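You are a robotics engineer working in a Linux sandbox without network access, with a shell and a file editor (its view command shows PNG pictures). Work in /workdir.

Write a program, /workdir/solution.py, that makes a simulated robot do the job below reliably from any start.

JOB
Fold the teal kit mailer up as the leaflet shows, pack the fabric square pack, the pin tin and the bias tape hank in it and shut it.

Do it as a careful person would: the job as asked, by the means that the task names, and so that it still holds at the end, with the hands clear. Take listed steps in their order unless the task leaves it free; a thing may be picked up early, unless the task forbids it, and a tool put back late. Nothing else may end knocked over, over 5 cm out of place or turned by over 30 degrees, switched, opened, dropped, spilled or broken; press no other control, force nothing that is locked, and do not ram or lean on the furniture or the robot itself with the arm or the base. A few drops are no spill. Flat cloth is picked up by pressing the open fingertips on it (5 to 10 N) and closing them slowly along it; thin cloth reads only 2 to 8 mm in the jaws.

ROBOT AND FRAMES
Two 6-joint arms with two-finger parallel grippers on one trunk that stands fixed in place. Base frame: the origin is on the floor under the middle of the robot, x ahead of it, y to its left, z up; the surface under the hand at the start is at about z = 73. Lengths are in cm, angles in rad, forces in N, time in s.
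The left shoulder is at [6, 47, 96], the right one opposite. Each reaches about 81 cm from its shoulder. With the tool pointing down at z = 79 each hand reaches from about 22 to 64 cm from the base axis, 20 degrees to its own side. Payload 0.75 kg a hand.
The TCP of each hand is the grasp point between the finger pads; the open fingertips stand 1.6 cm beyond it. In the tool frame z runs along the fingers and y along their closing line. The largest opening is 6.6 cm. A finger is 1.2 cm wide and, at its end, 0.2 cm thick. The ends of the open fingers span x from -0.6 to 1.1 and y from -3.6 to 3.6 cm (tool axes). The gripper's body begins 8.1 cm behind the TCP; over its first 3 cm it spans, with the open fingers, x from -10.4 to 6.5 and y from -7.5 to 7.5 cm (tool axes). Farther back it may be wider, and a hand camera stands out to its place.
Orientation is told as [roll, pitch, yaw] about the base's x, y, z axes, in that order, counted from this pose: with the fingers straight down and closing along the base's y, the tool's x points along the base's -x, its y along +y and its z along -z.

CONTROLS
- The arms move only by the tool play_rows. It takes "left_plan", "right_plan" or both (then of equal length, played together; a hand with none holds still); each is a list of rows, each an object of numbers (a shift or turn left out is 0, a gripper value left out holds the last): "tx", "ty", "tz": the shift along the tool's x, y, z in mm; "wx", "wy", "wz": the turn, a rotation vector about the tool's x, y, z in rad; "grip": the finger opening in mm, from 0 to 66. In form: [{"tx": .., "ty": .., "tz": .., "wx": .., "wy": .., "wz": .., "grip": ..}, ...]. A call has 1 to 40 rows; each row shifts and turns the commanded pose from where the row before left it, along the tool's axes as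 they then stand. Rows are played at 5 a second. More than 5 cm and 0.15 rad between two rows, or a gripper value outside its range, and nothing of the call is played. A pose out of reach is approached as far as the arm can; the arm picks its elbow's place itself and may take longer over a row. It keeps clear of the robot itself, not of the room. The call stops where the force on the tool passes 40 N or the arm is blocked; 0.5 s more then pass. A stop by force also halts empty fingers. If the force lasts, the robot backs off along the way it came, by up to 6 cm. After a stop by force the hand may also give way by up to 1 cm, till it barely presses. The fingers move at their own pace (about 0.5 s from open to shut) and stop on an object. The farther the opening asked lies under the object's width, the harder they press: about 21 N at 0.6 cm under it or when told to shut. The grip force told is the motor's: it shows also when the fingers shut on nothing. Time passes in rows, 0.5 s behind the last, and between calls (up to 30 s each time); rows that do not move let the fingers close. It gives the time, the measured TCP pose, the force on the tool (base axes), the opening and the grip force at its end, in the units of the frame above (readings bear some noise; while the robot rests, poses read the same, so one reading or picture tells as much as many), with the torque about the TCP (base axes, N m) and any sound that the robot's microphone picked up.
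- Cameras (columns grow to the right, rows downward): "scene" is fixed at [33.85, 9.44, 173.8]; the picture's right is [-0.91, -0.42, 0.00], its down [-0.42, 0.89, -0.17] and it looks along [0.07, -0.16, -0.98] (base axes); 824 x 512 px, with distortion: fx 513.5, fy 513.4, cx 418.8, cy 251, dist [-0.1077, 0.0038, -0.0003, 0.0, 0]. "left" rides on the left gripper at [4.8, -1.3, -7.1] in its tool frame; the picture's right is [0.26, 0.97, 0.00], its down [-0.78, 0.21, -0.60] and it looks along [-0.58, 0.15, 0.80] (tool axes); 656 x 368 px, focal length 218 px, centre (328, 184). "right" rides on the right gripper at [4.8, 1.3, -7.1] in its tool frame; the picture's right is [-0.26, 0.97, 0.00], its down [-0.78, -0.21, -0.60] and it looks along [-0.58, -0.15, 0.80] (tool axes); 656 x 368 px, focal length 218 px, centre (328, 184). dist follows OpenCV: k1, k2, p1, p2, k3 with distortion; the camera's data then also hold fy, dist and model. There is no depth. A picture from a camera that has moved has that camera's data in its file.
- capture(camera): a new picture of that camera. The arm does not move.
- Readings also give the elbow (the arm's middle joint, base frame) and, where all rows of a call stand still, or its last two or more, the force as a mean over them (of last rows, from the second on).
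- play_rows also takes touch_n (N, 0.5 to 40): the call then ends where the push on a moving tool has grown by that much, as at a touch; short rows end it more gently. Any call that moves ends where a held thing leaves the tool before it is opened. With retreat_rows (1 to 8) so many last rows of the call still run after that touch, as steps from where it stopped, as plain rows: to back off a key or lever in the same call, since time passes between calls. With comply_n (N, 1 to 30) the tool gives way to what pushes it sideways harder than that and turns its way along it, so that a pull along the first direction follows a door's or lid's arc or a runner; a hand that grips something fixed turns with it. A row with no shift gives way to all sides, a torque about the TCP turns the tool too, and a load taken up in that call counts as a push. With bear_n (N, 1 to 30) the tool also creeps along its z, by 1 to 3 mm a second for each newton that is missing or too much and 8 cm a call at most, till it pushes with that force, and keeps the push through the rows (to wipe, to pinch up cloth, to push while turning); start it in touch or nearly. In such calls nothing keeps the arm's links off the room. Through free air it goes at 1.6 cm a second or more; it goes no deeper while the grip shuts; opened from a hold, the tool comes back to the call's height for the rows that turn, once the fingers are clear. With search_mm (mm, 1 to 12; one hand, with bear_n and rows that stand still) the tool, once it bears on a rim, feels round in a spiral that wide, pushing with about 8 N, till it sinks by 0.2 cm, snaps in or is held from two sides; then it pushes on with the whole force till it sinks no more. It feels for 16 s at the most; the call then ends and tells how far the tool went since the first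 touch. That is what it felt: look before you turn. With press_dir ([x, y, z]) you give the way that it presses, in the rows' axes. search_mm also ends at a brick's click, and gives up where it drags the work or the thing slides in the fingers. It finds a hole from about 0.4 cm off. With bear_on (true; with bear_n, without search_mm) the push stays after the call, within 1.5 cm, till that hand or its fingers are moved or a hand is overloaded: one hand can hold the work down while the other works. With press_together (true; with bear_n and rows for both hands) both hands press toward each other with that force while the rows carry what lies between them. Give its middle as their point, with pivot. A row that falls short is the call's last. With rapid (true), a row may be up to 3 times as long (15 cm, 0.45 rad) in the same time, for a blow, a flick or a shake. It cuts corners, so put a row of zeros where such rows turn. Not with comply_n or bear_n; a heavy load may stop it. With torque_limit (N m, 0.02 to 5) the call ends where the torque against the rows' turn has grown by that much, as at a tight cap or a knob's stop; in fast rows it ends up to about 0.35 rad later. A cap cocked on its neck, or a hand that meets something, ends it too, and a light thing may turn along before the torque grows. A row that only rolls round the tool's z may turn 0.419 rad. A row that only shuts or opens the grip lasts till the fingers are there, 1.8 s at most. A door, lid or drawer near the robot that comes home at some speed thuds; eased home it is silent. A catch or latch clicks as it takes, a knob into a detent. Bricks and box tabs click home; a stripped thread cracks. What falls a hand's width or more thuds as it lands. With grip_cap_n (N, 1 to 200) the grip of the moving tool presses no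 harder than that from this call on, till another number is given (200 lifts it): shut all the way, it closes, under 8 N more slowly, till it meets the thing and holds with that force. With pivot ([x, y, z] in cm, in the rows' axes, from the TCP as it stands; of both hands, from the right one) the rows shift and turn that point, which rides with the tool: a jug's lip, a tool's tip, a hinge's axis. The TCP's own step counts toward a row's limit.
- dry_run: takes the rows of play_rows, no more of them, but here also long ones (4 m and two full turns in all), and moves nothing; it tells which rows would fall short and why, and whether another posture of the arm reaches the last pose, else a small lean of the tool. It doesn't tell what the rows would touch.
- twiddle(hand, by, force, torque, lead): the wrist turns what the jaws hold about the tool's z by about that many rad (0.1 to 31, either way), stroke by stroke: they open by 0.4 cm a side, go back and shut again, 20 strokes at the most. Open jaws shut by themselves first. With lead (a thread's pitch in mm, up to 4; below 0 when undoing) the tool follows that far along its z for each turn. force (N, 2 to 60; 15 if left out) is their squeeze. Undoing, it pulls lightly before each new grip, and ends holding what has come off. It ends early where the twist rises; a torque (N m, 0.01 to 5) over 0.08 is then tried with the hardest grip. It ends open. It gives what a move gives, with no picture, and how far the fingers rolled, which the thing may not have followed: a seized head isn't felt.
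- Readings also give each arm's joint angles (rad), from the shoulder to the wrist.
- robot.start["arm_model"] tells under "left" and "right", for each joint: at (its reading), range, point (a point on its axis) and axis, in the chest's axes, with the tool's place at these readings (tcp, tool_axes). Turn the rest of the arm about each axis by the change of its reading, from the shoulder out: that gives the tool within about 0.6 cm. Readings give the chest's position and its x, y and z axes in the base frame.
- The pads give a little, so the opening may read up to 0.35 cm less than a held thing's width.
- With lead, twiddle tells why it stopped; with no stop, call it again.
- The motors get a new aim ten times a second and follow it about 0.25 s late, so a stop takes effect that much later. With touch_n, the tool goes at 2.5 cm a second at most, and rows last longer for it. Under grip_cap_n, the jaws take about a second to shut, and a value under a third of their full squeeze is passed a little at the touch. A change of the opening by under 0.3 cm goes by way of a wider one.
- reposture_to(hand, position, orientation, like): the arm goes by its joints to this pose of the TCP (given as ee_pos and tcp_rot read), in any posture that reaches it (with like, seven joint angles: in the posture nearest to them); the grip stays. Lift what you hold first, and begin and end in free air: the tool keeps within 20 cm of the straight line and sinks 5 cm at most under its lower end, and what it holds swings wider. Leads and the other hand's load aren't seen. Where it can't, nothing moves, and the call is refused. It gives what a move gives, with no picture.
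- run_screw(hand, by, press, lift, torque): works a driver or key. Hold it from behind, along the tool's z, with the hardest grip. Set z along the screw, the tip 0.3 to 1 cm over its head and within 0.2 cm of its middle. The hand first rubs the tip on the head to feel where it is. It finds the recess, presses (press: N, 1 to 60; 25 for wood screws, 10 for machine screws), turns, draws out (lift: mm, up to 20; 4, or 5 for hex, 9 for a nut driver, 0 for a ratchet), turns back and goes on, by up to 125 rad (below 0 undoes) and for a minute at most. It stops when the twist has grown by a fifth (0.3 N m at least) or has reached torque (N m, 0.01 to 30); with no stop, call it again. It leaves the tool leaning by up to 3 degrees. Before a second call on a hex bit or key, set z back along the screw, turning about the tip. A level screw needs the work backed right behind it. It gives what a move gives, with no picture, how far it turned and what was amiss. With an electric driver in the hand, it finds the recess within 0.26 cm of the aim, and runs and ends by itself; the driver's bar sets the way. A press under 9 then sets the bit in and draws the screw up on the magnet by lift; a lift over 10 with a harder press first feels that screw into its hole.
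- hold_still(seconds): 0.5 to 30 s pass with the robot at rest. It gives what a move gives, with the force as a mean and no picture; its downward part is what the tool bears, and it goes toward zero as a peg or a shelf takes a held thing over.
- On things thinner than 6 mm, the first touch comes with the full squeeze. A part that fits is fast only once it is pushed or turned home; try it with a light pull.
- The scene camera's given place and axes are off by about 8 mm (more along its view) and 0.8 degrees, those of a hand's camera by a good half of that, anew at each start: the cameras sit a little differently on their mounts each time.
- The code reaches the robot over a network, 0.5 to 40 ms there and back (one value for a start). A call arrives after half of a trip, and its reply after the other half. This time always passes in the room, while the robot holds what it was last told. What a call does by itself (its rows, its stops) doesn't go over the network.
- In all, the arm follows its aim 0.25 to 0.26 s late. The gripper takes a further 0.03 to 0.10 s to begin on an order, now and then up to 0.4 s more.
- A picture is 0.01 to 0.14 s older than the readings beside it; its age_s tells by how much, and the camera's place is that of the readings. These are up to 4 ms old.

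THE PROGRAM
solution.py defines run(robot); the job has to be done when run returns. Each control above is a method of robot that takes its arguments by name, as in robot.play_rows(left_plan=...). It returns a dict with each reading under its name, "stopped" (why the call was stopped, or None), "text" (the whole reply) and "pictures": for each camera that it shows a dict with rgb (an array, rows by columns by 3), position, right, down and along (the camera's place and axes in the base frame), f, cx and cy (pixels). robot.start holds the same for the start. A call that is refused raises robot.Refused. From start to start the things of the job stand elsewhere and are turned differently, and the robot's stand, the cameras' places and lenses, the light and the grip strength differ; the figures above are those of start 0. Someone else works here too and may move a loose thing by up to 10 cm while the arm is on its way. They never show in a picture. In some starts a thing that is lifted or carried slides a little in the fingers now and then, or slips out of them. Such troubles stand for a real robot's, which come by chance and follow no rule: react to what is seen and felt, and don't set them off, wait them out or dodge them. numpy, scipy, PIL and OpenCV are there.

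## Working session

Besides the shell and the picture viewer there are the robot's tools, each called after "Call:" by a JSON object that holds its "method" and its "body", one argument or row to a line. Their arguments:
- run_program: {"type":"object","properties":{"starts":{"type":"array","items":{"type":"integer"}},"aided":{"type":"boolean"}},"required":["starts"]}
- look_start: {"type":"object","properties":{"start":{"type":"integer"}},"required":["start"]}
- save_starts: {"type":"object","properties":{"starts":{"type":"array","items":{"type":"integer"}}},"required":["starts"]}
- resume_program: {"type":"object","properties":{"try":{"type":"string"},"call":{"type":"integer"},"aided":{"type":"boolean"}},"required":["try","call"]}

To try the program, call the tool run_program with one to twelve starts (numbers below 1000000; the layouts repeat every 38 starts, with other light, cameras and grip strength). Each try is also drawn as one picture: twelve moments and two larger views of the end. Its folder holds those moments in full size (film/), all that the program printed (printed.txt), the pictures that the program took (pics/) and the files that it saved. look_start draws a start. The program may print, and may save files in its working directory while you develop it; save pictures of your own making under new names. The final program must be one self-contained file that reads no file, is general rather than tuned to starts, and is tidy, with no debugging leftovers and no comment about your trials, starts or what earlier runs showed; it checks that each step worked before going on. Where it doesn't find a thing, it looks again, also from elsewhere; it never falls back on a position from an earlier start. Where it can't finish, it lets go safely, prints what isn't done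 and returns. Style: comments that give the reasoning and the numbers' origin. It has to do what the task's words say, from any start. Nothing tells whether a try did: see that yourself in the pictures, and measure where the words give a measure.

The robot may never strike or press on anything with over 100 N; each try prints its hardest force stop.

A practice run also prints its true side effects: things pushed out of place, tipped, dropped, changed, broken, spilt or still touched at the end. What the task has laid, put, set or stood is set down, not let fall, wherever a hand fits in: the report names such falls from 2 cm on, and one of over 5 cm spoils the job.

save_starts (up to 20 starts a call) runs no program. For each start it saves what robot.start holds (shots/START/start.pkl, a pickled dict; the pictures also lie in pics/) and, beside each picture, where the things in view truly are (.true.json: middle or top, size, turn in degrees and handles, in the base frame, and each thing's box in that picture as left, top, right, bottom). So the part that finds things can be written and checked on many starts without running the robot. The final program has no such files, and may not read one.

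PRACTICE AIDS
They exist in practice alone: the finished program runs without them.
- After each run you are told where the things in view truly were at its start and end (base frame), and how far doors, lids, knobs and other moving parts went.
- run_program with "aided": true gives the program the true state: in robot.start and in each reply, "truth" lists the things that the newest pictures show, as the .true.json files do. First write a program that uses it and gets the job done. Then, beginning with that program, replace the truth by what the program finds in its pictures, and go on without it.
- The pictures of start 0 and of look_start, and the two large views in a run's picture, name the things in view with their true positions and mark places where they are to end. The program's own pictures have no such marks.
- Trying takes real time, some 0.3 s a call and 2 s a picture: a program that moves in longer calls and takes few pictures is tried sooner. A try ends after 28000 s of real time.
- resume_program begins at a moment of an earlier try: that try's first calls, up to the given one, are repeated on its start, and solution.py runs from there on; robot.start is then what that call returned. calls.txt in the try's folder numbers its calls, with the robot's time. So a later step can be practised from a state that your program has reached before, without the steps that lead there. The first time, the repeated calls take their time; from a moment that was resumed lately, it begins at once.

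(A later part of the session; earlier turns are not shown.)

```bash
cd /workdir; wc -l src/*.py; cat src/c_vision.py
```

```text
   132 src/a_geom.py
   101 src/b_model.py
   288 src/c_vision.py
   110 src/d_arms.py
   196 src/e_plan.py
   182 src/f_rig.py
   192 src/g_hands.py
   313 src/h_fold.py
   197 src/i_pack.py
   143 src/j_shut.py
   132 src/k_main.py
   103 src/x_dev.py
  2089 total
# ---------------------------------------------------------------- seeing

def table_colour(rgb):
    """In a picture from the start, the table is the largest thing that is bright in all three colours."""
    dimmest = rgb.min(2)
    return np.median(rgb[(dimmest >= np.percentile(dimmest, 80)) & (dimmest <= np.percentile(dimmest, 95))], 0)


class View:
    """One picture with its camera's data, white-balanced on the table's colour in that camera."""

    def __init__(self, name, reply, white, loaded=False):
        self.name, self.data, self.loaded = name, reply['pictures'][name], loaded
        self.eye = np.array(self.data['position'], float)
        axes = np.stack([self.data[k] for k in ('right', 'down', 'along')], 1)
        self.axes = Rotation.from_matrix(axes).as_matrix()
        self.joints = read_joints(name, reply) if name in SIDES else None
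        rgb = np.float32(self.data['rgb'] / white)
        # The table's brightness varies by a fifth from picture to picture, and some show none of it. It is cream.
        table = rgb[rgb.min(2) > np.maximum(.88 * rgb.max(2), .6)]
        self.rgb = rgb / np.float32(np.percentile(table, 70, 0) if len(table) > 5000 else 1) * np.float32([1, .97, .88])
        red, green, blue = cv2.GaussianBlur(self.rgb, (0, 0), .6).transpose(2, 0, 1)
        yellowness, redness = (green - blue) / (green + blue + .1), (red - green) / (red + green + .1)
        # Each threshold lies half-way between the thing's colour under glare and that of the table or the wood.
        self.masks = {'yellow': (yellowness > .24) & (redness > .02), 'red': (redness > .12) & (yellowness < .09),
                      'blue': (yellowness < -.14) & (blue > .3)}
        self.teal = (green - red) / (green + red + .15) * ~self.masks['blue']  # 0.3 on the card, else under 0.05
        self.red = red
        # 1 on card, -1 on the table, 0 on what may hide either: the dark robot and the coloured things.
        self.votes = np.float32(self.teal > .15) - ((self.teal < .08) & (red > .6) & (blue > .5))

    def pixels(self, pose, points):
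        """Pixel coordinates and depth of points, seen from the pose (axes, eye)."""
        local = (points - pose[1]) @ pose[0]
        depth = local[..., 2]
        x, y = (local[..., k] / np.maximum(depth, .5) for k in (0, 1))
        data = self.data
        if 'dist' in data:
            k1, k2, p1, p2, k3 = data['dist']
            r2 = np.minimum(x * x + y * y, 1.5)
            radial = 1 + k1 * r2 + k2 * r2 ** 2 + k3 * r2 ** 3
            x, y = (x * radial + 2 * p1 * x * y + p2 * (r2 + 2 * x * x),
                    y * radial + 2 * p2 * x * y + p1 * (r2 + 2 * y * y))
        return np.stack([data['cx'] + data['f'] * x, data['cy'] + data.get('fy', data['f']) * y], -1) - .5, depth

    def sample(self, image, pixels, outside=0.):
        return map_coordinates(image, [pixels[..., 1], pixels[..., 0]], order=1, cval=outside)

    def find_edges(self, pixels, normals, reach):
        """Along each normal, the offset (px) of the sharpest step from teal to something lighter."""
        steps = np.arange(-np.ceil(reach.max()) - 2, np.ceil(reach.max()) + 2.1, .5)
        lines = pixels[:, None] + steps[None, :, None] * normals[:, None]
        teal, red = self.sample(self.teal, lines, np.nan), self.sample(self.red, lines, np.nan)
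        lighter = (red[:, 8:] > red[:, :-8] + .05) & (red[:, 8:] > .36)  # the fingers are darker than 0.36
        drop = np.where(lighter & (teal[:, :-8] > .15), teal[:, :-8] - teal[:, 8:], 0)
        drop *= np.clip(1.2 - .5 * (steps[4:-4] / reach[:, None]) ** 2, 0, 1) * (np.abs(steps[4:-4]) <= reach[:, None])
        best, rows = drop.argmax(1), np.arange(len(pixels))
        # Blur mixes colours linearly, so the edge lies where green minus red is at half height.
        window = self.sample(self.rgb[..., 1] - self.rgb[..., 0], lines[rows[:, None], best[:, None] + np.arange(9)])
        share = np.clip((window - window[:, -1:]) / np.maximum(window[:, :1] - window[:, -1:], 1e-3), 0, 1)
        return steps[best] + .5 * (share.sum(1) - .5), drop[rows, best] > .13


class Tracker:
    """Kalman filter over all that the pictures of the mailer tell.

    The motors' readings are off by a constant angle in each joint, which puts the fingertips
    up to 1 cm from where they are read, and the cameras sit askew. The blank's outline is known,
    so each picture of it corrects these errors along with its own pose and crease angles.
    Lengths are in cm and angles in degrees.
    """
    JOINTS = {'right': slice(0, 6), 'left': slice(6, 12)}
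    MOUNT = {'right': slice(12, 18), 'left': slice(18, 24), 'scene': slice(24, 30)}
    JITTER = slice(30, 36)  # what one picture's camera pose has beyond the model
    POSE = slice(36, 42)    # x, y, z, roll, pitch, yaw of the mailer
    PLACE = [36, 37, 41]    # of these, the three that change as it slides
    CREASES = 42            # then one angle for each panel

    def __init__(self):
        hand_mount, scene_mount = [.3] * 3 + [.3] * 3, [.8] * 3 + [1.2] * 3
        spread = [1.6] * 12 + hand_mount * 2 + scene_mount + [0] * 6 + [0, 0, .01, .02, .02, 0] + [.1] * len(PANELS)
        self.cov = np.diag(np.square(spread)) + 1e-8 * np.eye(len(spread))
        self.state = np.zeros(len(spread))
        self.state[self.POSE] = 33, -15, TABLE_Z, 0, 0, 0
        self.samples, self.free = edge_samples(), np.ones(len(PANELS), bool)

    def offsets(self, side):
        return np.radians(self.state[self.JOINTS[side]])

    def frame(self, state=None):
        pose = (self.state if state is None else state)[self.POSE]
        return pose[:3].copy(), turn(Z, pose[5]) @ turn(Y, pose[4]) @ turn(X, pose[3])

    def pose(self):
        return self.state[self.PLACE]

    def angle(self, name):
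        return self.state[self.CREASES + INDEX[name]]

    def angles(self):
        return self.state[self.CREASES:].copy()

    def placed(self, state=None):
        state = self.state if state is None else state
        return place_panels(*self.frame(state), state[self.CREASES:])

    def reset(self, i, value, spread):
        self.state[i] = value
        self.cov[i, :] = self.cov[:, i] = 0
        self.cov[i, i] = spread ** 2

    def expect(self, folds, spread):
        for name, angle in folds.items():
            self.reset(self.CREASES + INDEX[name], angle, spread)

    def lock(self, folds):
        self.expect(folds, .1)
        self.free[[INDEX[name] for name in folds]] = False

    def loosen(self, slip):
        """The mailer may have slid this far, and its bent creases may have crept."""
        self.cov[self.PLACE, self.PLACE] += np.square([slip, slip, 5 * slip])
        bent = self.CREASES + np.flatnonzero(self.free & (np.abs(self.angles()) > 5))
        self.cov[bent, bent] += .5

    def camera(self, view, state=None):
        """The camera's true axes and place, and the axes of the joints that carry it."""
        state = self.state if state is None else state
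        axes, eye, joints = view.axes, view.eye, None
        if view.name in SIDES:
            tcp, tool = forward(view.name, view.joints)[:2]
            true_tcp, true_tool, *joints = forward(view.name, view.joints + np.radians(state[self.JOINTS[view.name]]))
            axes, eye = true_tool @ tool.T @ axes, true_tcp + true_tool @ tool.T @ (eye - tcp)
        error = state[self.MOUNT[view.name]] + state[self.JITTER]
        return axes @ spin(np.radians(error[:3])), eye + axes @ error[3:], joints

    def visible_edges(self, view, state, cuts=False):
        """The samples at which the picture should show teal ending, or else a cut edge's brown line:
        panel, flat point, and the flat ways outward and along."""
        axes, eye, _ = self.camera(view, state)
        placed = self.placed(state)
        owner, flat, normal, cut = self.samples
        rotation, shift = placed[0][owner], placed[1][owner]
        sight = flat - np.einsum('nji,nj->ni', rotation, eye - shift)
        distance = np.linalg.norm(sight, axis=1)
        sight /= distance[:, None]
        along = np.cross(Z, normal)
        across = np.cross(along, sight)
        across /= np.linalg.norm(across, axis=1)[:, None] + 1e-9
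        across *= np.where((across * normal).sum(1) < 0, -1, 1)[:, None]
        # Only the card's faces are teal, its cut edges are brown. A crease is rounded.
        flat = flat + (0 if cuts else CARD / 2) * np.where(cut[:, None], -np.sign(sight[:, 2:]) * Z, across)
        points = np.einsum('nij,nj->ni', rotation, flat) + shift
        outward = np.einsum('nij,nj->ni', rotation, across)
        hits = cast_rays(placed, eye, points, .15)
        hits[owner, np.arange(len(owner))] = np.inf
        hidden = hits.min(0) < 1 - .5 / distance
        pixel = distance / view.data['f']
        clear = np.isinf(cast_rays(placed, eye, points + outward * (.2 + 2 * pixel)[:, None], .1).min(0))
        brown = cut * -(sight * normal).sum(1) * CARD / pixel  # how many pixels wide
        shows = brown > .9 if cuts else (clear | (brown > 2.2)) & (~cut | (np.abs(sight[:, 2]) > .12))
        pixels, depth = view.pixels((axes, eye), points)
        inside = (depth > 3) & (pixels > 4).all(1) & (pixels < np.array(view.teal.shape[::-1]) - 5).all(1)
        keep = inside & ~hidden & shows & (np.abs((sight * along).sum(1)) < .95)
        return owner[keep], flat[keep], across[keep], along[keep]

    def predict(self, view, state, owner, flat, across, along):
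        """Pixels and picture normals of edge samples, and how the state moves them along those normals."""
        axes, eye, joints = self.camera(view, state)
        rotations, shifts = self.placed(state)
        points, across, along = (np.einsum('nij,nj->ni', rotations[owner], k) for k in (flat, across, along))
        points = points + shifts[owner]
        pixels = view.pixels((axes, eye), points)[0]
        slope = np.stack([view.pixels((axes, eye), points + .01 * k)[0] - pixels for k in (X, Y, Z)], 2) / .01
        normals = np.einsum('nij,nj->ni', slope, along)[:, ::-1] * [1, -1]
        normals /= np.linalg.norm(normals, axis=1)[:, None]
        normals *= np.sign(np.einsum('ni,nij,nj->n', normals, slope, across))[:, None]
        pull = np.einsum('ni,nij->nj', normals, slope)
        moment = np.cross(points, pull)

        def swing(pivots, directions):
            return np.radians(moment @ directions.T - pull @ np.cross(directions, pivots).T)

        jacobian = np.zeros((len(points), len(state)))
        jacobian[:, self.MOUNT[view.name]] = jacobian[:, self.JITTER] = -np.hstack([swing(eye, axes.T), pull @ axes])
        if joints:
            jacobian[:, self.JOINTS[view.name]] = -swing(*joints)
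        jacobian[:, self.POSE] = np.hstack([pull, swing(shifts[0], rotations[0].T)])
        pivots = np.einsum('nij,nj->ni', rotations, [p.hinge for p in PANELS]) + shifts
        directions = np.einsum('nij,nj->ni', rotations, [p.axis for p in PANELS])
        jacobian[:, self.CREASES:] = swing(pivots, directions) * CARRIED_BY[owner]
        return pixels, normals, jacobian

    def align(self, view, reaches):
        """Fit the state to the edges found within each reach (px) in turn.
        Returns how many fit, their share of those found, the state and its covariance."""
        state, cov, information = self.state.copy(), self.cov, np.linalg.inv(self.cov)
        fitting = found = np.zeros(0, bool)
        for widest in reaches:
            edges = self.visible_edges(view, state)
            if len(edges[0]) < 20:
                return 0, 0., state, cov
            pixels, normals, jacobian = self.predict(view, state, *edges)
            reach = np.minimum(3 + 2.5 * np.sqrt((jacobian @ self.cov * jacobian).sum(1)), widest)
            offset, found = view.find_edges(pixels, normals, reach)
            target = pixels + offset[:, None] * normals
            for _ in range(3):
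                pixels, normals, jacobian = self.predict(view, state, *edges)
                miss = ((target - pixels) * normals).sum(1)
                # Neighbouring samples share their errors, so each counts as a third of a measurement.
                noise = np.hypot(reach / 5, .03 * np.linalg.norm(jacobian[:, self.POSE][:, :3], axis=1))
                weight = found / (1 + (miss / noise) ** 2) / (3 * noise ** 2)
                cov = np.linalg.inv(information + jacobian.T @ (weight[:, None] * jacobian))
                state = state + cov @ (jacobian.T @ (weight * miss) + information @ (self.state - state))
            fitting = found & (np.abs(miss) < 1.5 * noise)
        return fitting.sum(), fitting.sum() / max(found.sum(), 1), state, cov

    def update(self, view):
        """Take in a picture, and return how many edge samples fit."""
        for i, spread in zip(range(self.JITTER.start, self.JITTER.stop), [.12] * 3 + [.04] * 3):
            self.reset(i, 0, spread * (5 if view.loaded else 1))  # an arm that presses bends past its readings
        fits = [self.align(view, (40, 25, 15, 9, 5, 3, 3))]
        if fits[0][1] < .85:  # a wide search may have caught the wrong edges
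            fits.append(self.align(view, (9, 7, 5, 3, 3)))
        count, share, state, cov = max(fits, key=lambda fit: fit[0])
        if count >= 20 and share > .5:
            self.state, self.cov = state, cov
            self.state[self.JITTER] = 0
        return count

    def cut_lines(self, view):
        """Where card lies behind card, only the brown cut edges tell how a panel stands. Counts those
        that show as a line between teal and teal, less those in whose place there is plain teal."""
        edges = self.visible_edges(view, self.state, cuts=True)
        if not len(edges[0]):
            return 0
        pixels, normals, jacobian = self.predict(view, self.state, *edges)
        reach = 3.5 + .4 * np.linalg.norm(jacobian[:, self.POSE][:, :3], axis=1)
        teal = view.sample(view.teal, pixels[:, None] + np.linspace(-reach, reach, 21).T[..., None] * normals[:, None])
        ground = np.minimum(teal[:, 0], teal[:, -1])
        return ((ground > .15) * np.where(teal[:, 4:-4].min(1) < .7 * ground, 1, -1)).sum()

    def outlines(self, state):
        return [panel.corners @ rotation.T + shift for panel, rotation, shift in zip(PANELS, *self.placed(state))]

    def search_pose(self, view, yaws):
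        """Find the mailer anywhere on the table by its silhouette in a picture from above."""
        cell, low, size = .5, vec(-10, -85), (260, 260)
        axes, eye, _ = self.camera(view)
        grid = np.dstack([low + cell * np.indices(size).transpose(1, 2, 0), np.full(size, TABLE_Z)])
        votes = view.sample(view.votes, view.pixels((axes, eye), grid)[0])
        best = (-np.inf,)
        for yaw in yaws:
            state = self.state.copy()
            state[self.PLACE[2]] = yaw
            shadows = [(eye + (c - eye) * (eye[2] - TABLE_Z) / (eye[2] - c[:, 2:]))[:, :2] for c in self.outlines(state)]
            corner, far = np.vstack(shadows).min(0), np.vstack(shadows).max(0)
            shape = np.zeros(((far - corner) / cell + 2).astype(int), np.float32)
            for shadow in shadows:
                cv2.fillConvexPoly(shape, ((shadow - corner)[:, ::-1] / cell * 16).astype(np.int32), 1, shift=4)
            scores = cv2.matchTemplate(votes, shape, cv2.TM_CCORR)
            place = low + cell * np.array(np.unravel_index(scores.argmax(), scores.shape))
            best = max(best, (scores.max(), *(self.pose()[:2] + place - corner), yaw))
        for i, value, spread in zip(self.PLACE, best[1:], (1.5, 1.5, 4.)):
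            self.reset(i, value, spread)

    def agreement(self, view):
        """The pixels of card and of table within the mailer's silhouette, as shares of all card in the picture."""
        pose, shape = self.camera(view)[:2], np.zeros(view.teal.shape, np.uint8)
        for corners in self.outlines(self.state):
            # Part of a panel may lie behind a hand's camera, so the outline is taken point by point.
            pixels, depth = view.pixels(pose, np.linspace(corners, np.roll(corners, 1, 0), 20).reshape(-1, 3))
            if (depth > 1).sum() > 2:
                cv2.fillConvexPoly(shape, cv2.convexHull((pixels[depth > 1] * 16).astype(np.int32)), 1, shift=4)
        within, card = view.votes[shape > 0], (view.votes > 0).sum() + 1000
        return (within > 0).sum() / card, (within < 0).sum() / card

    def patches(self, view, mask, frame, half, cell, gap):
        """A mask's patches as points in the first two axes of a frame. Parts under gap apart count as one."""
        grid = np.indices(np.int32(2 * vec(*half) / cell)).transpose(1, 2, 0) * cell - half
        pixels, depth = view.pixels(self.camera(view)[:2], frame[0] + grid @ frame[1][:, :2].T)
        marked = np.uint8((view.sample(np.float32(mask), pixels) > .5) & (depth > 2))
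        marked = cv2.morphologyEx(marked, cv2.MORPH_OPEN, np.ones((3, 3), np.uint8))
        disc = cv2.getStructuringElement(cv2.MORPH_ELLIPSE, (int(gap / cell) | 1,) * 2)
        count, labels = cv2.connectedComponents(cv2.dilate(marked, disc))
        return [grid[labels * marked == k] for k in range(1, count)]
```

```bash
cd /workdir; cat src/h_fold.py
```

```text
# ---------------------------------------------------------------- folding the flat panels

def rest_after(peak):
    """Where a crease comes to rest after being bent to this angle, as measured on ears and walls."""
    return max(0., .6 * (peak - 16.5))


def foresee(rig, *outcomes):
    """Tell the next look what a move may lead to. It may also have changed nothing."""
    rig.outcomes = [*outcomes, {name: rig.tracker.angle(name) for name in outcomes[0]}]


def graze(rig, way, name, flat, gap=0.):
    """The waypoint whose working finger, with its tip over this point of a panel, lies against its outer face."""
    point, axes = spot(rig, name, (*flat, 0), way.folds)
    depth = np.arange(0, 6.6, .1)[:, None]
    edges = np.vstack([np.hstack([k * (.55 + .34 * depth), sign * (.2 + .4 * depth), -depth])
                       for k in (1, -1) for sign in ((np.sign(way.at[1]), 0) if way.at[1] else (1, -1))])
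    edges = edges @ way.axes.T @ axes
    over = ((edges + (*flat, 0)) @ RIM_NORMALS[INDEX[name]].T - RIM_OFFSETS[INDEX[name]]).max(1) < 0
    aside = unit(axes[:, 2] - (axes[:, 2] @ way.axes[:, 2]) * way.axes[:, 2])
    point = point - edges[over | (np.tile(depth[:, 0], 4) == 0), 2].max() * axes[:, 2] - gap * aside
    # A finger that leans over a low panel meets its edge far up. It need not reach down to the table for that.
    return way.but(point=point - max(1.2 - point[2], 0) * way.axes[:, 2])


def bend(rig, side, make_ways, seconds, outcome):
    """Take a panel out to its peak and back. Card creeps: a crease that is held there a while springs back less."""
    rig.reach(side, make_ways()[0][0])
    rig.look(side)
    out, back = make_ways()
    foresee(rig, outcome)
    rig.move(side, *out, step=1.2)
    rig.wait(seconds)
    rig.move(side, *back, step=1.2, free=True)
    rig.look('scene', side)


# For each panel that is lifted off the table: where along its crease, how wide it is there, the hand's tilt, and
# the hands that may do it with their attitudes (yaw, du). Beyond that tilt the finger's back would meet the table.
LIFTS = {'left inner': (0, 5.97, 52, {'right': (0, -8), 'left': (0, 0)}), 'right inner': (0, 5.97, 52, {'right': (0, 0)}),
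         'right wing': (18.3, 5.37, 45, {'right': (0, -5)}), 'front': (-4, 6.2, 52, {'right': (90, 0)})}


def lift(rig, name):
    """Raise a panel that lies flat or nearly so. One fingertip presses just behind the crease, the other finger
    closes on the panel's cut edge, and the hand tilts about the crease. Friction takes the edge along."""
    (along, full, tilt, hands), panel, start = LIFTS[name], PANELS[INDEX[name]], rig.tracker.angle(name)
    ajar, width, peak = start > 10, full * cosd(start), start + tilt
    span = min(OPEN, width + .6 - .1 * ajar)
    # On a flat panel the outer tip must reach down to the table; an edge that is ajar stands higher on its pad.
    level = 0. if ajar else -np.degrees(CARD / span)

    def tilted(side, angle, height=0., out=0.):
        upright = attitude(*hands[side])
        point = panel.hinge + along * np.abs(panel.axis) + (out - .7) * panel.outward + (CARD / 2 + height) * Z
        return Way(point + tip_drop(upright) * Z, turn(panel.axis, angle) @ upright, span,
                   finger(-np.sign(upright[:, 1] @ panel.outward), span), -14 * Z)

    # The jaws are hardly wider than the panel. So the outer tip lands 0.6 cm beyond the edge while the inner
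    # one hovers, and sweeps inward lightly till it meets the edge.
    landing = (2 * level, .35 + .2 * ajar, 1.3 + .3 * ajar + width - span)
    side = list(hands)[arrange(rig, *([(side, tilted(side, *row)) for row in (landing, *zip(between(level, tilt, 9)))]
                                      for side in hands))]
    land = tilted(side, *landing).but(push=-3 * (not ajar) * Z)
    sweep = tilted(side, *landing[:2]).but(push=-3 * (not ajar) * (Z + panel.outward))
    release(rig)
    rig.reach(side, drawn_back(land, 1.5 + width * sind(start)))
    rig.look(side)
    rig.move(side, drawn_back(land, .6), free=True)
    rig.move(side, land, sweep, sweep, step=.3)
    # If the tip has stuck on the table, it is pressed down where it is: dragging it would only wedge it.
    down = tilted(side, level, out=np.clip((rig.where(side, land.at, meant=False)[0] - sweep.point) @ panel.outward, 0, .6))
    rig.move(side, drawn_back(down, 0), down, step=.3)
    for squeeze in (12,) if ajar else (9, 12, 15):  # the least that draws the tip to the edge; more would pop it over
        rig.move(side, *[down.but(grip=SHUT)] * 5, grip_cap_n=squeeze)
        if rig.width(side) < span - .3:
            break
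    inner = np.sign(down.at[1])
    at = finger(inner, rig.width(side))
    pivot, back = rig.where(side, at)[0], rest_after(peak) - start + 5
    if rig.width(side) > (2.5 if ajar else width - .8):  # narrower, the finger has missed the edge
        # An edge that is ajar may have ridden up the pad, which leaves less to tilt.
        tilt = np.clip(peak - np.degrees(np.arccos(min((rig.width(side) + .5) / full, 1))), back, tilt)
        foresee(rig, {name: start + 16})
        rig.move(side, *[tilted(side, angle).but(point=pivot, grip=SHUT, at=at)
                         for angle in (*between(level, tilt, 5), *between(tilt, back, 10))], grip_cap_n=squeeze)
    end = Way(pivot, rig.where(side)[1], OPEN, finger(inner, OPEN))
    rig.move(side, drawn_back(end, .3), drawn_back(end, .3), drawn_back(end, 5), grip_cap_n=200, free=True)
    rig.look('scene', side)


def swing_lid(rig, peak, seconds):
    """The back wall has no free edge, so the right hand pinches the raised wing and takes wall and lid up as one."""
    side, angle = 'right', rig.tracker.angle
    flat = angle('back') < 15
    way = partial(on_wing, rig, side, slant=10 if flat else 30)

    # Level with the table the hand must lean down to the wing. Past upright it bends the wing back, which
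    # leaves that straight enough for the side flap to pass it.
    def raised(back):
        return np.interp(back, (0, 70, 135), (42, 15, -13))

    def carried(back):
        return way(back, raised(back))

    # From the table, the lower fingertip slides in under the wing, which ends at v = -13.
    scoop = [way(0, 44, grip=OPEN).but(point=(18.5, v, z)) for v, z in ((-15.5, 4), (-13.8, .35), (-11.8, .35))]
    wing = 44 if flat else max(angle('right wing'), raised(angle('back')))
    approach = scoop if flat else [way(angle('back'), wing, grip=4, out=8, below=2)]
    ways = approach + [carried(back) for back in between(angle('back') + 5, peak, 30)]
    arrange(rig, [('left', hold_way(rig, 'left', 'flap')), *((side, need) for need in ways)])
    hold(rig, {'left': 'flap'})
    rig.reach(side, approach[0])
    rig.look(side)
    start, rest = angle('back'), rest_after(peak) + 5
    if flat:
        rig.move(side, *scoop, *(way(1, wing, grip=grip, below=grip / 4) for grip in (5, 3.5, 2, 1)), step=1)
    else:
        rig.move(side, *(way(start, wing, grip=grip, out=out, below=grip / 2)
                         for grip, out in ((4, 7), (4, 3.3), (2, 3.3))), step=1.2)
    rig.move(side, *[way(start + 1, wing)] * 3)
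    check_pinch(rig, side, 'wing')
    rig.tracker.expect({'right wing': 22 if flat else 6}, 7)
    rig.tracker.expect({'lid': angle('lid')}, 2)
    foresee(rig, {'back': rest})
    rig.move(side, *map(carried, between(start + 5, peak, 7)), step=1.5)
    rig.wait(seconds)
    rig.move(side, *map(carried, between(peak, rest, 10)), step=2)
    let_go(rig, side, 5)
    rig.look('scene', side)


def push_ways(rig, side, name, table, grip, sign, planned=True):
    """A fingertip goes behind a panel, takes it round to a peak angle and lets it come back: two lists of waypoints.
    Each row of the table gives an angle, the point of the panel, and the hand's attitude."""
    start, peak = rig.tracker.angle(name), table[-1, 0]
    rest = max(start, rest_after(peak))
    out = [(start, 1.), *((angle, 0.) for angle in between(start, peak, 12))]
    steps = [*out, *((angle, 0.) for angle in between(peak, rest, 20)[1:]), (rest, 1.)]
    rows = [[np.interp(angle, table[:, 0], column) for column in table.T[1:]] for angle, _ in steps]

    def grazing(ways):
        return [graze(rig, way, name, row[:2], gap) for way, row, (_, gap) in zip(ways, rows, steps)]

    ways = grazing([Way((0, 0, 0), attitude(*row[2:]), grip, finger(sign, grip), folds={name: angle}, touching=(name,))
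                    for (angle, _), row in zip(steps, rows)])
    ways = grazing(rig.plan(side, ways)) if planned else ways
    return [drawn_back(ways[0], 4), *ways[:len(out)]], [*ways[len(out):], drawn_back(ways[-1], 5)]


def push_round(rig, side, name, kind, table, seconds, grip=SHUT, sign=0):
    """Overbend a panel with a fingertip while the other hand has this kind of hold."""
    ways, other = partial(push_ways, rig, side, name, np.array(table, float), grip, sign), OTHER[side]
    out = ways(planned=False)[0]
    arrange(rig, [(other, hold_way(rig, other, kind)), *((side, out[k]) for k in (0, 1, len(out) // 2, -1))])
    hold(rig, {other: kind})
    bend(rig, side, ways, seconds, {name: rest_after(table[-1][0]) + 5})


def stand_front_wall(rig):
    """Only 20 s at 154 degrees, nearly flat on the base, leave the wall upright enough for its ears to be trapped."""
    push_round(rig, 'right', 'front', 'flap', [(35, -10.9, -2.5, 90, 0, -10), (90, -10.3, -2.5, 90, -5, -10),
                                               (154, -10.3, -2.5, 90, -18, -10)], 20, grip=3.6, sign=1)
    rig.tracker.expect({'left front ear': -10, 'right front ear': -10}, 3)  # the side flaps have bent them back


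def fold_ear(rig, side, wall):
    """The hand leans outward and turns with the ear, which keeps its rail clear of the lid."""
    s = SIDES[side]
    table = {'front': [(0, -9, 13, -90, -8, 35), (70, -9, 13, -70, -5, 35), (150, -9, 13, -35, 8, 35)],
             'back': [(0, 6.7, 13.1, -90, 27, 35), (50, 6.7, 13.1, -70, 18, 35), (80, 7.5, 13.1, -55, 0, 38),
                      (135, 7.7, 13.1, -55, -22, 35)]}[wall]
    push_round(rig, side, f'{side} {wall} ear', 'wall', np.multiply(table, (1, 1, s, s, 1, s)), 8)


# ---------------------------------------------------------------- the rolled side walls

class Roll:
    """A side flap is a chain of three panels: outer wall, top strip and inner wall. It is rolled over the ears
    till the inner wall's tabs click into the base. Angles come in that order."""
    RAISED, CREASED, CURLED, LATCHED = (47, 0, 15), (52, 57, 17), (55, 58, 55), (90, 80, 100)

    def __init__(self, rig, side):
        self.rig, self.side, self.other, self.s = rig, side, OTHER[side], SIDES[side]
        self.names = tuple(f'{side} {part}' for part in ('outer', 'top', 'inner'))

    def angles(self):
        return [self.rig.tracker.angle(name) for name in self.names]

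    def folds(self, angles):
        return dict(zip(self.names, angles))

    def axes(self, lean, slant=-7):
        """Leaning outward. Near upright the hand slants forward, to keep its camera mount in front of the lid."""
        return turn(X, -self.s * lean) @ turn(Y, np.interp(lean, (-3, 16, 30, 50), (-21, -7, -7, slant))) @ attitude()

    def way(self, angles, distance, lean, grip, sign=0, height=0., slant=-7):
        """A fingertip at this distance down the inner wall and this height off its middle plane."""
        point = spot(self.rig, self.names[2], (-.4, self.s * (16.4 + distance), CARD / 2 + height), self.folds(angles))[0]
        return Way(point, self.axes(lean, slant), grip, finger(sign, grip))

    def pressing(self, angles, distance, lean, press=0., gap=0.):
        """The back of the shut fingers on the inner wall's back."""
        way = self.way(angles, distance, lean, SHUT).but(folds=self.folds(angles), push=press * vec(0, -.5 * self.s, -1))
        return graze(self.rig, way, self.names[2], (-.4, self.s * (16.4 + distance)), gap)

    def fork(self, angles, distance, lean, along, room):
        """One fingertip on the inner wall's back, the other finger this far behind the outer wall."""
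        way = self.way(angles, distance, lean, WIDE, -self.s).but(folds=self.folds(angles))
        way = graze(self.rig, way, self.names[2], (along, self.s * (16.4 + distance)))
        corners = [spot(self.rig, name, (0, self.s * v, CARD / 2), way.folds)[0]
                   for name, v in zip(self.names, (9.3, 15.65, 16.4))]
        profile = (np.vstack([np.linspace(*corners[:2], 60), corners[2]]) - way.point) * [0, 1, 1]
        widths = self.s * profile[profile @ way.axes[:, 2] < 0] @ way.axes[:, 1]
        grip = min(widths.max(initial=0) + CARD / 2 + room, OPEN)
        return way.but(grip=grip, at=finger(-self.s, grip))

    def squeezed(self, lean):
        """Both walls between the fingers, the inner fingertip low."""
        return Way((-.9, self.s * (8.35 + (1.05 - 5.1 * sind(lean)) / 2), 1.4), self.axes(lean), SHUT)

    def raise_ways(self):
        outer, top, inner = self.angles()
        start, rest = max(38, outer + top + inner), rest_after(88) + 5

        def pinched(angle, grip=SHUT, distance=3.6):
            total = max(start, np.interp(angle, (0, 50, 88), (38, 68, 78)))
            return self.way((angle, 0, total - angle), distance, 90 - total, grip, slant=4)

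        fork = self.way((outer, top, inner), 4, 90 - start, 3.4, self.s, -1.2, slant=4)
        return ([drawn_back(fork, 4), fork, *(pinched(outer + 3, grip) for grip in (2, 1, SHUT, SHUT)),
                 *map(pinched, between(outer + 8, 88, 10))],
                [*map(pinched, between(88, rest, 15)), *[pinched(rest, 3.)] * 2, pinched(rest, 3., 8.5)])

    def crease_ways(self):
        now = self.angles()
        return [self.pressing(*row) for row in (
            (now, 1.7, 52, 0, 2), (now, 1.7, 52, 0, .3), ((68, 0, 27), 1.6, 56), ((87, 3, 40), 1.5, 60, 1),
            ((90, 15, 60), 1.5, 62, 2), ((90, 25, 72), 1.5, 62, 5), ((90, 55, 45), 1.5, 62, 10), ((90, 88, 12), 1.5, 62, 14))]

    def close_ways(self):
        outer = min(self.angles()[0] + 6, 70)
        return [self.fork(*row) for row in (
            ((outer, 60, 100 - outer), 4, 50, -2.6, .7), ((72, 60, 42), 3.7, 40, -2.6, 0), ((90, 60, 42), 3.2, 27, -2.6, .1),
            ((90, 72, 55), 3, 16, -2.6, .1), ((90, 80, 72), 3.3, 6, -2.4, .1), ((90, 84, 76), 4.4, -2, -1.6, .1),
            ((90, 85, 80), 5.2, -5, -.9, .1))]

    def raise_flap(self):
        """Pinch the inner wall and carry the outer wall up by it."""
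        rig, out = self.rig, self.raise_ways()[0]
        arrange(rig, [(self.other, hold_way(rig, self.other, 'wall')), *((self.side, way) for way in out[:2] + out[6:])])
        hold(rig, {self.other: 'wall'})
        bend(rig, self.side, self.raise_ways, 8, self.folds(self.RAISED))

    def hold_lid(self):
        """With the back wall held upright, its ear stays low enough for the flap to roll over it."""
        ways = (self.pressing((90, 88, 12), 1.5, 62), self.fork((90, 60, 42), 3.2, 27, -2.6, .1), self.squeezed(-8))
        arrange(self.rig, [(self.other, on_lid(self.rig, self.other, 93, -14)), *((self.side, way) for way in ways)])
        hold(self.rig, {self.other: 'lid'})

    def crease(self):
        """The strip's crease is still stiff. The fingers' backs lay the inner wall level and drag the strip over."""
        rig, side = self.rig, self.side
        self.hold_lid()
        rig.move(self.other, on_lid(rig, self.other, 90, -8, 10), step=1)  # the flap has to pass the lid's wing
        rig.tracker.expect({'back': 86, 'lid': -2}, 3)
        rig.reach(side, self.crease_ways()[0])
        rig.look(side)
        ways = self.crease_ways()
        foresee(rig, self.folds((55, 3, 10)))
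        rig.creep(side, ways[:-3])
        if abs(rig.where(side, meant=False)[0] - ways[-4].point)[1] > 1.1:  # the flap alone holds it back by half that
            raise Setback(f'the {side} flap has snagged')
        foresee(rig, self.folds(self.CREASED))
        rig.move(self.other, on_lid(rig, self.other, 92, 0, 10))
        rig.creep(side, ways[-3:])
        rig.wait(8)
        rig.move(side, *(self.pressing(*row) for row in (
            ((88, 55, 40), 1.5, 62), ((70, 52, 35), 1.5, 56), ((50, 50, 30), 1.5, 52, 0, 2))), step=1.2, free=True)
        rig.look(side)

    def close(self):
        """Fork the flap, stand the outer wall up and draw the inner wall down inside; then squeeze and press
        till the tabs click. The other hand bends the lid back, out of the way of this hand's camera mount."""
        rig, side = self.rig, self.side
        if rig.arms[self.other].hold != 'lid':
            self.hold_lid()
        rig.move(self.other, on_lid(rig, self.other, 93, -14, 14), step=1)
        rig.tracker.expect({'back': 90, 'lid': -11}, 4)
        rig.reach(side, drawn_back(self.close_ways()[0], 4.5))
        rig.look(side)
        ways, clicks = self.close_ways(), rig.clicks
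        foresee(rig, self.folds(self.CURLED), self.folds(self.LATCHED))
        rig.creep(side, ways[:5])
        rig.move(self.other, on_lid(rig, self.other, 100, -17, 10), step=.3)
        rig.creep(side, ways[5:])
        rig.move(side, *[self.squeezed(-5)] * 4)
        miss = (rig.where(side, meant=False)[0] - self.squeezed(-5).point) * Y
        for lean in (-5, -8, -11, -14):  # leaning inward draws the inner wall's foot out toward its slots
            way = shifted(self.squeezed(lean), *miss)
            rig.move(side, way.but(push=-14 * Z))
            if rig.clicks > clicks:
                rig.outcomes = rig.outcomes[1::-1]
                break
        rig.move(side, shifted(way, 0, 0, .4), *[shifted(way.but(grip=4, axes=self.axes(-4)), 0, 0, .6)] * 3,
                 Way(way.point + vec(-1, .5 * self.s, 7)), step=1, free=True)
        release(rig)
        rig.look('scene', side)
        if self.angles()[2] > 90 and self.angles()[0] > 84:
            rig.tracker.lock({**self.folds(self.LATCHED), f'{side} front ear': 90, f'{side} back ear': 90})
```

```bash
cd /workdir; cat src/g_hands.py src/k_main.py
```

```text
# ---------------------------------------------------------------- holding and sliding the mailer

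WIDE = 6.2  # an opening that leaves the fingers room to give either way


def finger(sign, grip):
    """The end of one finger's pad; with sign 0, the middle between both."""
    return TIP + Y * sign * grip / 2


def tip_drop(axes):
    """How far the lowest corner of a fingertip, 1.2 by 0.2 cm, lies under its middle."""
    return .55 * abs(axes[2, 0]) + .2 * abs(axes[2, 1])


def between(first, last, step):
    return np.linspace(first, last, 2 + int(abs(last - first) / step))


def spot(rig, name, flat, folds):
    """A point of a panel and the panel's axes in the mailer's frame, with some creases changed."""
    rotations, shifts = place_panels(np.zeros(3), np.eye(3), with_folds(rig.tracker.angles(), folds))
    return rotations[INDEX[name]] @ vec(*flat) + shifts[INDEX[name]], rotations[INDEX[name]]


def drawn_back(way, distance):
    return way.but(point=way.point - distance * way.axes[:, 2], push=(0, 0, 0))


def shifted(way, u, v, z):
    return way.but(point=way.point + vec(u, v, z))


def check_pinch(rig, side, name):
    """Card between the pads reads 0.18 cm or more, empty jaws 0.01."""
    if not .08 < rig.width(side) < 1.2:
        raise Setback(f'the {side} hand has no hold of the {name}')


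def on_wing(rig, side, back, wing, slant, grip=SHUT, out=3.3, below=0., lid=0.):
    """The hand along a wing, with the end of its rear finger so far out from the crease and below the card's middle."""
    s = SIDES[side]
    point, axes = spot(rig, f'{side} wing', (16.8 + out / 2, s * (8.2 + out), CARD / 2 - below),
                       {'back': back, 'lid': lid, f'{side} wing': wing})
    return Way(point, axes @ turn(Z, -s * slant) @ attitude(180, 0, 90 * s), grip, finger(-s, grip))


def on_lid(rig, side, back=88, lid=0, press=8):
    """Wing and lid pinched together from the side. This steers the back wall and presses the mailer down."""
    return on_wing(rig, side, back, 0, 22, out=-1, lid=lid).but(push=-press * Z)


def at_helm(rig):
    """The left hand's hold for turning the flat blank: on its flap, in reach and clear of the plate till it lies square."""
    poses = np.linspace(rig.tracker.pose(), (*rig.tracker.pose()[:2], SQUARE), 5)
    attitudes = [turn(Z, yaw) @ attitude(0, lean) for lean in (30, 38) for yaw in (90, 75, 105, 60, 45, 30, 15, 0)]
    ways = [Way((2, v, CARD + tip_drop(axes)), axes, 5, push=-10 * Z) for axes in attitudes for v in (13, 18.5)]
    return min(ways, key=lambda way: awkwardness(poses, [('left', way)], rig.blocks()).max())


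def hold_way(rig, side, kind):
    """The blank weighs less than its creases resist, so one hand holds it down while the other folds.
    Fingertips press on the base, the flat lid, a side flap or a finished side wall's rim, or the jaws pinch
    the front wall or the lid. The hand leans away from the middle, which leaves that free for the other.
    The rim is 0.75 cm wide and the lid's wing passes just inside it, so only the shut fingers' thin edge fits there."""
    if rig.arms[side].hold == kind:
        return rig.arms[side].grasp
    if kind in ('lid', 'helm'):
        return on_lid(rig, side) if kind == 'lid' else at_helm(rig)
    s = SIDES[side]
    (u, v, z), (yaw, lean), grip, press = {'base': ((0, 3, CARD), (0, 0), WIDE, 10),
                                           'flat lid': ((17.5, 4, CARD), (90, 15), WIDE, 10),
                                           'flap': ((0, 15.3, CARD), (90, 31), WIDE, 18),
                                           'rim': ((-2, 8.75, 6.7), (0, 55), SHUT, 16),
                                           'wall': ((-5.65, 3, 3.3), (-90, 30), SHUT, 8),
                                           'handle': ((-5.65, 3, 3.5), (-90, 8), SHUT, 4)}[kind]
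    axes = attitude(s * yaw, 0, s * lean)
    return Way((u, s * v, z + tip_drop(axes)), axes, grip, push=-press * Z)


def press_on(rig, side, way):
    """Look from 3 cm over a waypoint, correct the aim just short of it, and bear on it."""
    rig.reach(side, drawn_back(way, 5), drawn_back(way, 3))
    rig.look(side)
    rig.move(side, shifted(drawn_back(way, 0), 0, 0, .9), free=True)
    rig.move(side, drawn_back(way, 0), way, step=.5)


def pinch_wall(rig, side, way):
    fork = way.but(grip=4., push=(0, 0, 0))
    rig.reach(side, drawn_back(fork, 5.5))
    rig.look(side)
    fork = shifted(fork, -2.5 * cosd(rig.tracker.angle('front')), 0, 0)
    rig.move(side, drawn_back(fork, 4), fork, *[way.but(grip=grip, push=(0, 0, 0)) for grip in (2.5, 1.2, SHUT, SHUT)],
             way, step=1.2)
    check_pinch(rig, side, 'front wall')
    rig.tracker.expect({'front': 89}, 2)


def pinch_lid(rig, side):
    way, angle = partial(on_wing, rig, side, wing=0, slant=22), rig.tracker.angle
    below = 2.5 - 2.5 * sind(angle(f'{side} wing'))
    rig.reach(side, way(angle('back'), grip=5, out=8, below=below))
    rig.look(side)
    start = angle('back')
    rig.move(side, *(way(start, grip=grip, out=out, below=below * grip / 5) for grip, out in ((5, 7), (5, -1), (2.5, -1))),
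             *(way(back, out=-1) for back in (start, start, *between(start, 88, 6))), on_lid(rig, side), step=1.2)
    check_pinch(rig, side, 'lid')
    rig.tracker.expect({'back': 87, 'lid': 0, f'{side} wing': 0}, 3)


def hold(rig, kinds):
    """Make these, by hand, the only holds on the mailer."""
    for side, arm in rig.arms.items():
        if arm.hold not in (None, kinds.get(side)):
            let_go(rig, side)
    for side, kind in kinds.items():
        if rig.arms[side].hold:
            continue
        way = hold_way(rig, side, kind)
        if kind == 'lid':
            pinch_lid(rig, side)
        else:
            (pinch_wall if kind in ('wall', 'handle') else press_on)(rig, side, way)
        rig.arms[side].hold, rig.arms[side].grasp = kind, way


def release(rig):
    hold(rig, {})


def let_go(rig, side, distance=6.):
    """Stop pressing, open, and draw back along the fingers."""
    arm, (point, axes) = rig.arms[side], rig.where(side)
    rig.tracker.expect({'wall': {'front': 85}, 'handle': {'front': 85}, 'lid': {'back': 88, 'lid': -1}}.get(arm.hold, {}), 3)
    opening, arm.hold = [Way(point, grip=4.)] * 3 if arm.grip < 4 and rig.width(side) > .08 else [], None
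    rig.move(side, Way(point), *opening, Way(point - distance * axes[:, 2]), step=1.2, free=True)


def carry(rig, pose, press):
    """Slide the mailer toward a pose by the hands that hold it. It may slip, so look afterwards."""
    start, paths = rig.tracker.pose(), {}
    for side in (side for side, arm in rig.arms.items() if arm.hold):
        point, axes = rig.where(side)
        ways = [Way(vec(x, y, TABLE_Z) + turn(Z, yaw) @ point, turn(Z, yaw) @ axes, push=-press * Z)
                for x, y, yaw in np.linspace(start, pose, 7)]
        # The table drags with 0.6 of the press, which would hold the soft arm back and wedge it down.
        paths[side] = [ways[0], *(way.but(push=way.push + .6 * press * unit(way.point - last.point))
                                  for last, way in zip(ways, ways[1:])), ways[-1]]
    rig.play(paths, step=1, frame=BASE)
    rig.tracker.state[Tracker.PLACE] = start + .9 * (pose - start)
    rig.tracker.loosen(np.abs(pose - start) @ (.1, .1, .04))
    rig.look('scene', *paths)


def arrange(rig, *choices, blocks=()):
    """Slide the mailer, if need be, to where the hands can do one of these choices of waypoints, and return its
    number. No one pose suits all steps: the left arm reaches only the near left of the table, and the robot's
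    plate overhangs the near edge.
    The pads grip card better than the table does, so till the walls stand, pressing fingertips take it along.
    Those of one hand stand too close together to turn it."""
    angle = rig.tracker.angle
    standing = angle('front') > 70
    if standing:
        options = [{'right': 'wall' if angle('left inner') < 90 else 'handle'}]
    elif max(angle('left inner'), angle('back')) < 10:
        options = [{'right': 'base'}, {'left': 'helm', 'right': 'flat lid'}]
    else:
        options = [{'right': 'base'} if angle('back') < 60 else {'left': 'flap'}, {'left': 'flap', 'right': 'flap'}]
    lost, blocks = 0., rig.blocks() + list(blocks)
    for _ in range(6):
        carriers = [([(side, hold_way(rig, side, kind)) for side, kind in kinds.items()], standing or len(kinds) > 1)
                    for kinds in options]
        bother = [.15 + .45 * sum(rig.arms[side].hold != kind for side, kind in kinds.items()) for kinds in options]
        pose, number = choose_pose(rig.tracker, choices, carriers, bother, blocks, rig.nearest)
        shift = pose - rig.tracker.pose()
        if not shift.any():
            break
        hold(rig, options[number])
        pose[2] = pose[2] if shift[2] else rig.tracker.pose()[2]
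        # The arm's play and the pads' slip swallow up to 1.5 cm of a stroke. The next one makes up for that.
        heading = shift * (1, 1, 0) / (np.linalg.norm(shift[:2]) + 1e-9)
        pose += lost * heading
        carry(rig, pose, 4 if standing else 8)
        lost = np.clip((pose - rig.tracker.pose()) @ heading, 0, 1.5)
        for side in options[number]:
            point, grasp = rig.where(side, meant=False)[0], rig.arms[side].grasp
            if np.linalg.norm((point - grasp.point)[:2]) > 2.8:  # any farther and it could slide off its panel
                let_go(rig, side)
            else:
                rig.move(side, Way(rig.where(side)[0], push=grasp.push))
    return suitability(rig.tracker.pose()[None], choices, blocks).argmin()
# ---------------------------------------------------------------- the job

TRIES = 10


def find_mailer(rig):
    for view in rig.lookouts():
        for _ in range(2):  # the silhouette of upright panels changes with the place
            rig.tracker.search_pose(view, np.arange(-80, 61, 4))
        if rig.fit([view], 0):
            return
    raise Setback('the mailer is not to be seen')


def calibrate(rig):
    """Each hand views the flat blank from four unlike attitudes, which tells the tracker its joints' errors."""
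    middle = rig.tracker.frame()[0]
    for side, s in SIDES.items():
        for offset, (yaw, du, dv) in (((2, 12, 11), (0, 0, 35)), ((6, 10, 7), (70, 0, 10)),
                                      ((4, 14, 6), (-80, -10, 35)), ((3, 14, 6), (0, 15, 0))):
            way = Way(middle + vec(*offset) * (1, s, 1), attitude(s * yaw, du, s * dv), OPEN)
            while overreach(side, way.tcp(), way.axes)[-1] > -.5:
                way = shifted(way, *unit((shoulder(side) - way.point) * (1, 1, 0)))
            rig.travel(side, rig.local(way))
            rig.look(side, slip=0)
        rig.park(side)


def survey(rig, items):
    find_mailer(rig)
    rig.nearest = max(24, rig.tracker.pose()[0] - 7.5)  # the table's edge leaves that much room in front of the blank
    calibrate(rig)
    map_room(rig, rig.view('scene'), items)
    rig.calibrated = True


def back_off(rig):
    """Open both hands and draw them back along their fingers."""
    for side in sorted(SIDES, key=lambda side: rig.arms[side].hold is not None):
        try:
            rig.arms[side].relax()
            rig.move(side, Way(rig.where(side)[0]), grip_cap_n=200)
            let_go(rig, side)
        except Setback:  # the way back is barred, so go up
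            with suppress(Setback):
                rig.move(side, Way(rig.where(side)[0] + 6 * Z, grip=4.))


def recover(rig, items):
    """After a setback, find everything anew. If the mailer hasn't moved, a doubt about its place was groundless."""
    before, rig.wary = rig.tracker.pose(), True
    if rig.outcomes:  # the move may have been cut short half-way
        rig.outcomes.append({name: (angle + rig.tracker.angle(name)) / 2 for name, angle in rig.outcomes[0].items()})
    back_off(rig)
    find_mailer(rig)
    rig.wary = np.abs(rig.tracker.pose() - before) @ (1, 1, .2) > 1.5
    map_room(rig, rig.view('scene'), items)


def job(rig, items):
    """The steps in the leaflet's order: what each is for, how to tell that it is done, and how to do it.
    The inner walls are eased up first, while there is room beside them; they would later lie under the ears."""
    def bent(name, least):
        return lambda: rig.tracker.angle(name) > least

    def folded(side):
        roll = Roll(rig, side)
        return [(f'raise the {side} flap', bent(f'{side} outer', 35), roll.raise_flap),
                (f'crease the {side} flap', bent(f'{side} top', 35), roll.crease),
                (f'lock the {side} wall', bent(f'{side} inner', 95), roll.close)]

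    def lifted(name, least=26):
        return f'lift the {name} panel', bent(name, least), partial(lift, rig, name)

    return [('find the mailer', lambda: rig.calibrated, partial(survey, rig, items)),
            lifted('left inner'), lifted('right inner'), lifted('right wing', 22),
            ('lift the back wall', bent('back', 22), partial(swing_lid, rig, 78, 5)),
            lifted('front', 30),
            ('stand the back wall up', bent('back', 76), partial(swing_lid, rig, 146, 20)),
            ('stand the front wall up', bent('front', 77), partial(stand_front_wall, rig)),
            *((f'fold the {side} {wall} ear in', bent(f'{side} {wall} ear', 55), partial(fold_ear, rig, side, wall))
              for side in SIDES for wall in ('back', 'front')),
            *folded('right'), *folded('left'),
            *((f'pack the {item.name}', lambda item=item: item.packed, partial(pack, rig, item, items)) for item in items),
            ('shut the lid', lambda: bent('lid', 84)() and bent('tuck', 70)(), partial(shut, rig))]


def attempt(rig, items, done, action):
    """Try one step till it is seen to be done. Returns whether it is."""
    upset = False
    for _ in range(TRIES):
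        try:
            if upset:
                recover(rig, items)
            upset = False
            if not done():
                action()
            if done():
                rig.wary = True
                return True
        except (Setback, rig.robot.Refused) as setback:
            print('Setback:', setback)
            upset = True
    return False


def make_items():
    return [Item('fabric square pack', 'yellow', (5.1, 5.1, 1.7), 1.7),
            Item('pin tin', 'red', (6.6, 4, 1.6), 1.),
            Item('bias tape hank', 'blue', (7.8, 3.8, 1.6), 1.6)]


def finish(rig):
    for side in SIDES:
        try:
            release(rig)
            rig.park(side)
        except (Setback, rig.robot.Refused):
            back_off(rig)


def run(robot):
    rig, items = Rig(robot), make_items()
    steps = job(rig, items)
    for number, (_, done, action) in enumerate(steps):
        if not attempt(rig, items, done, action):
            back_off(rig)
            print('Not done:', '; '.join(step[0] for step in steps[number:]))
            break
    else:
        print('The mailer is folded, packed and shut.')
    finish(rig)
```

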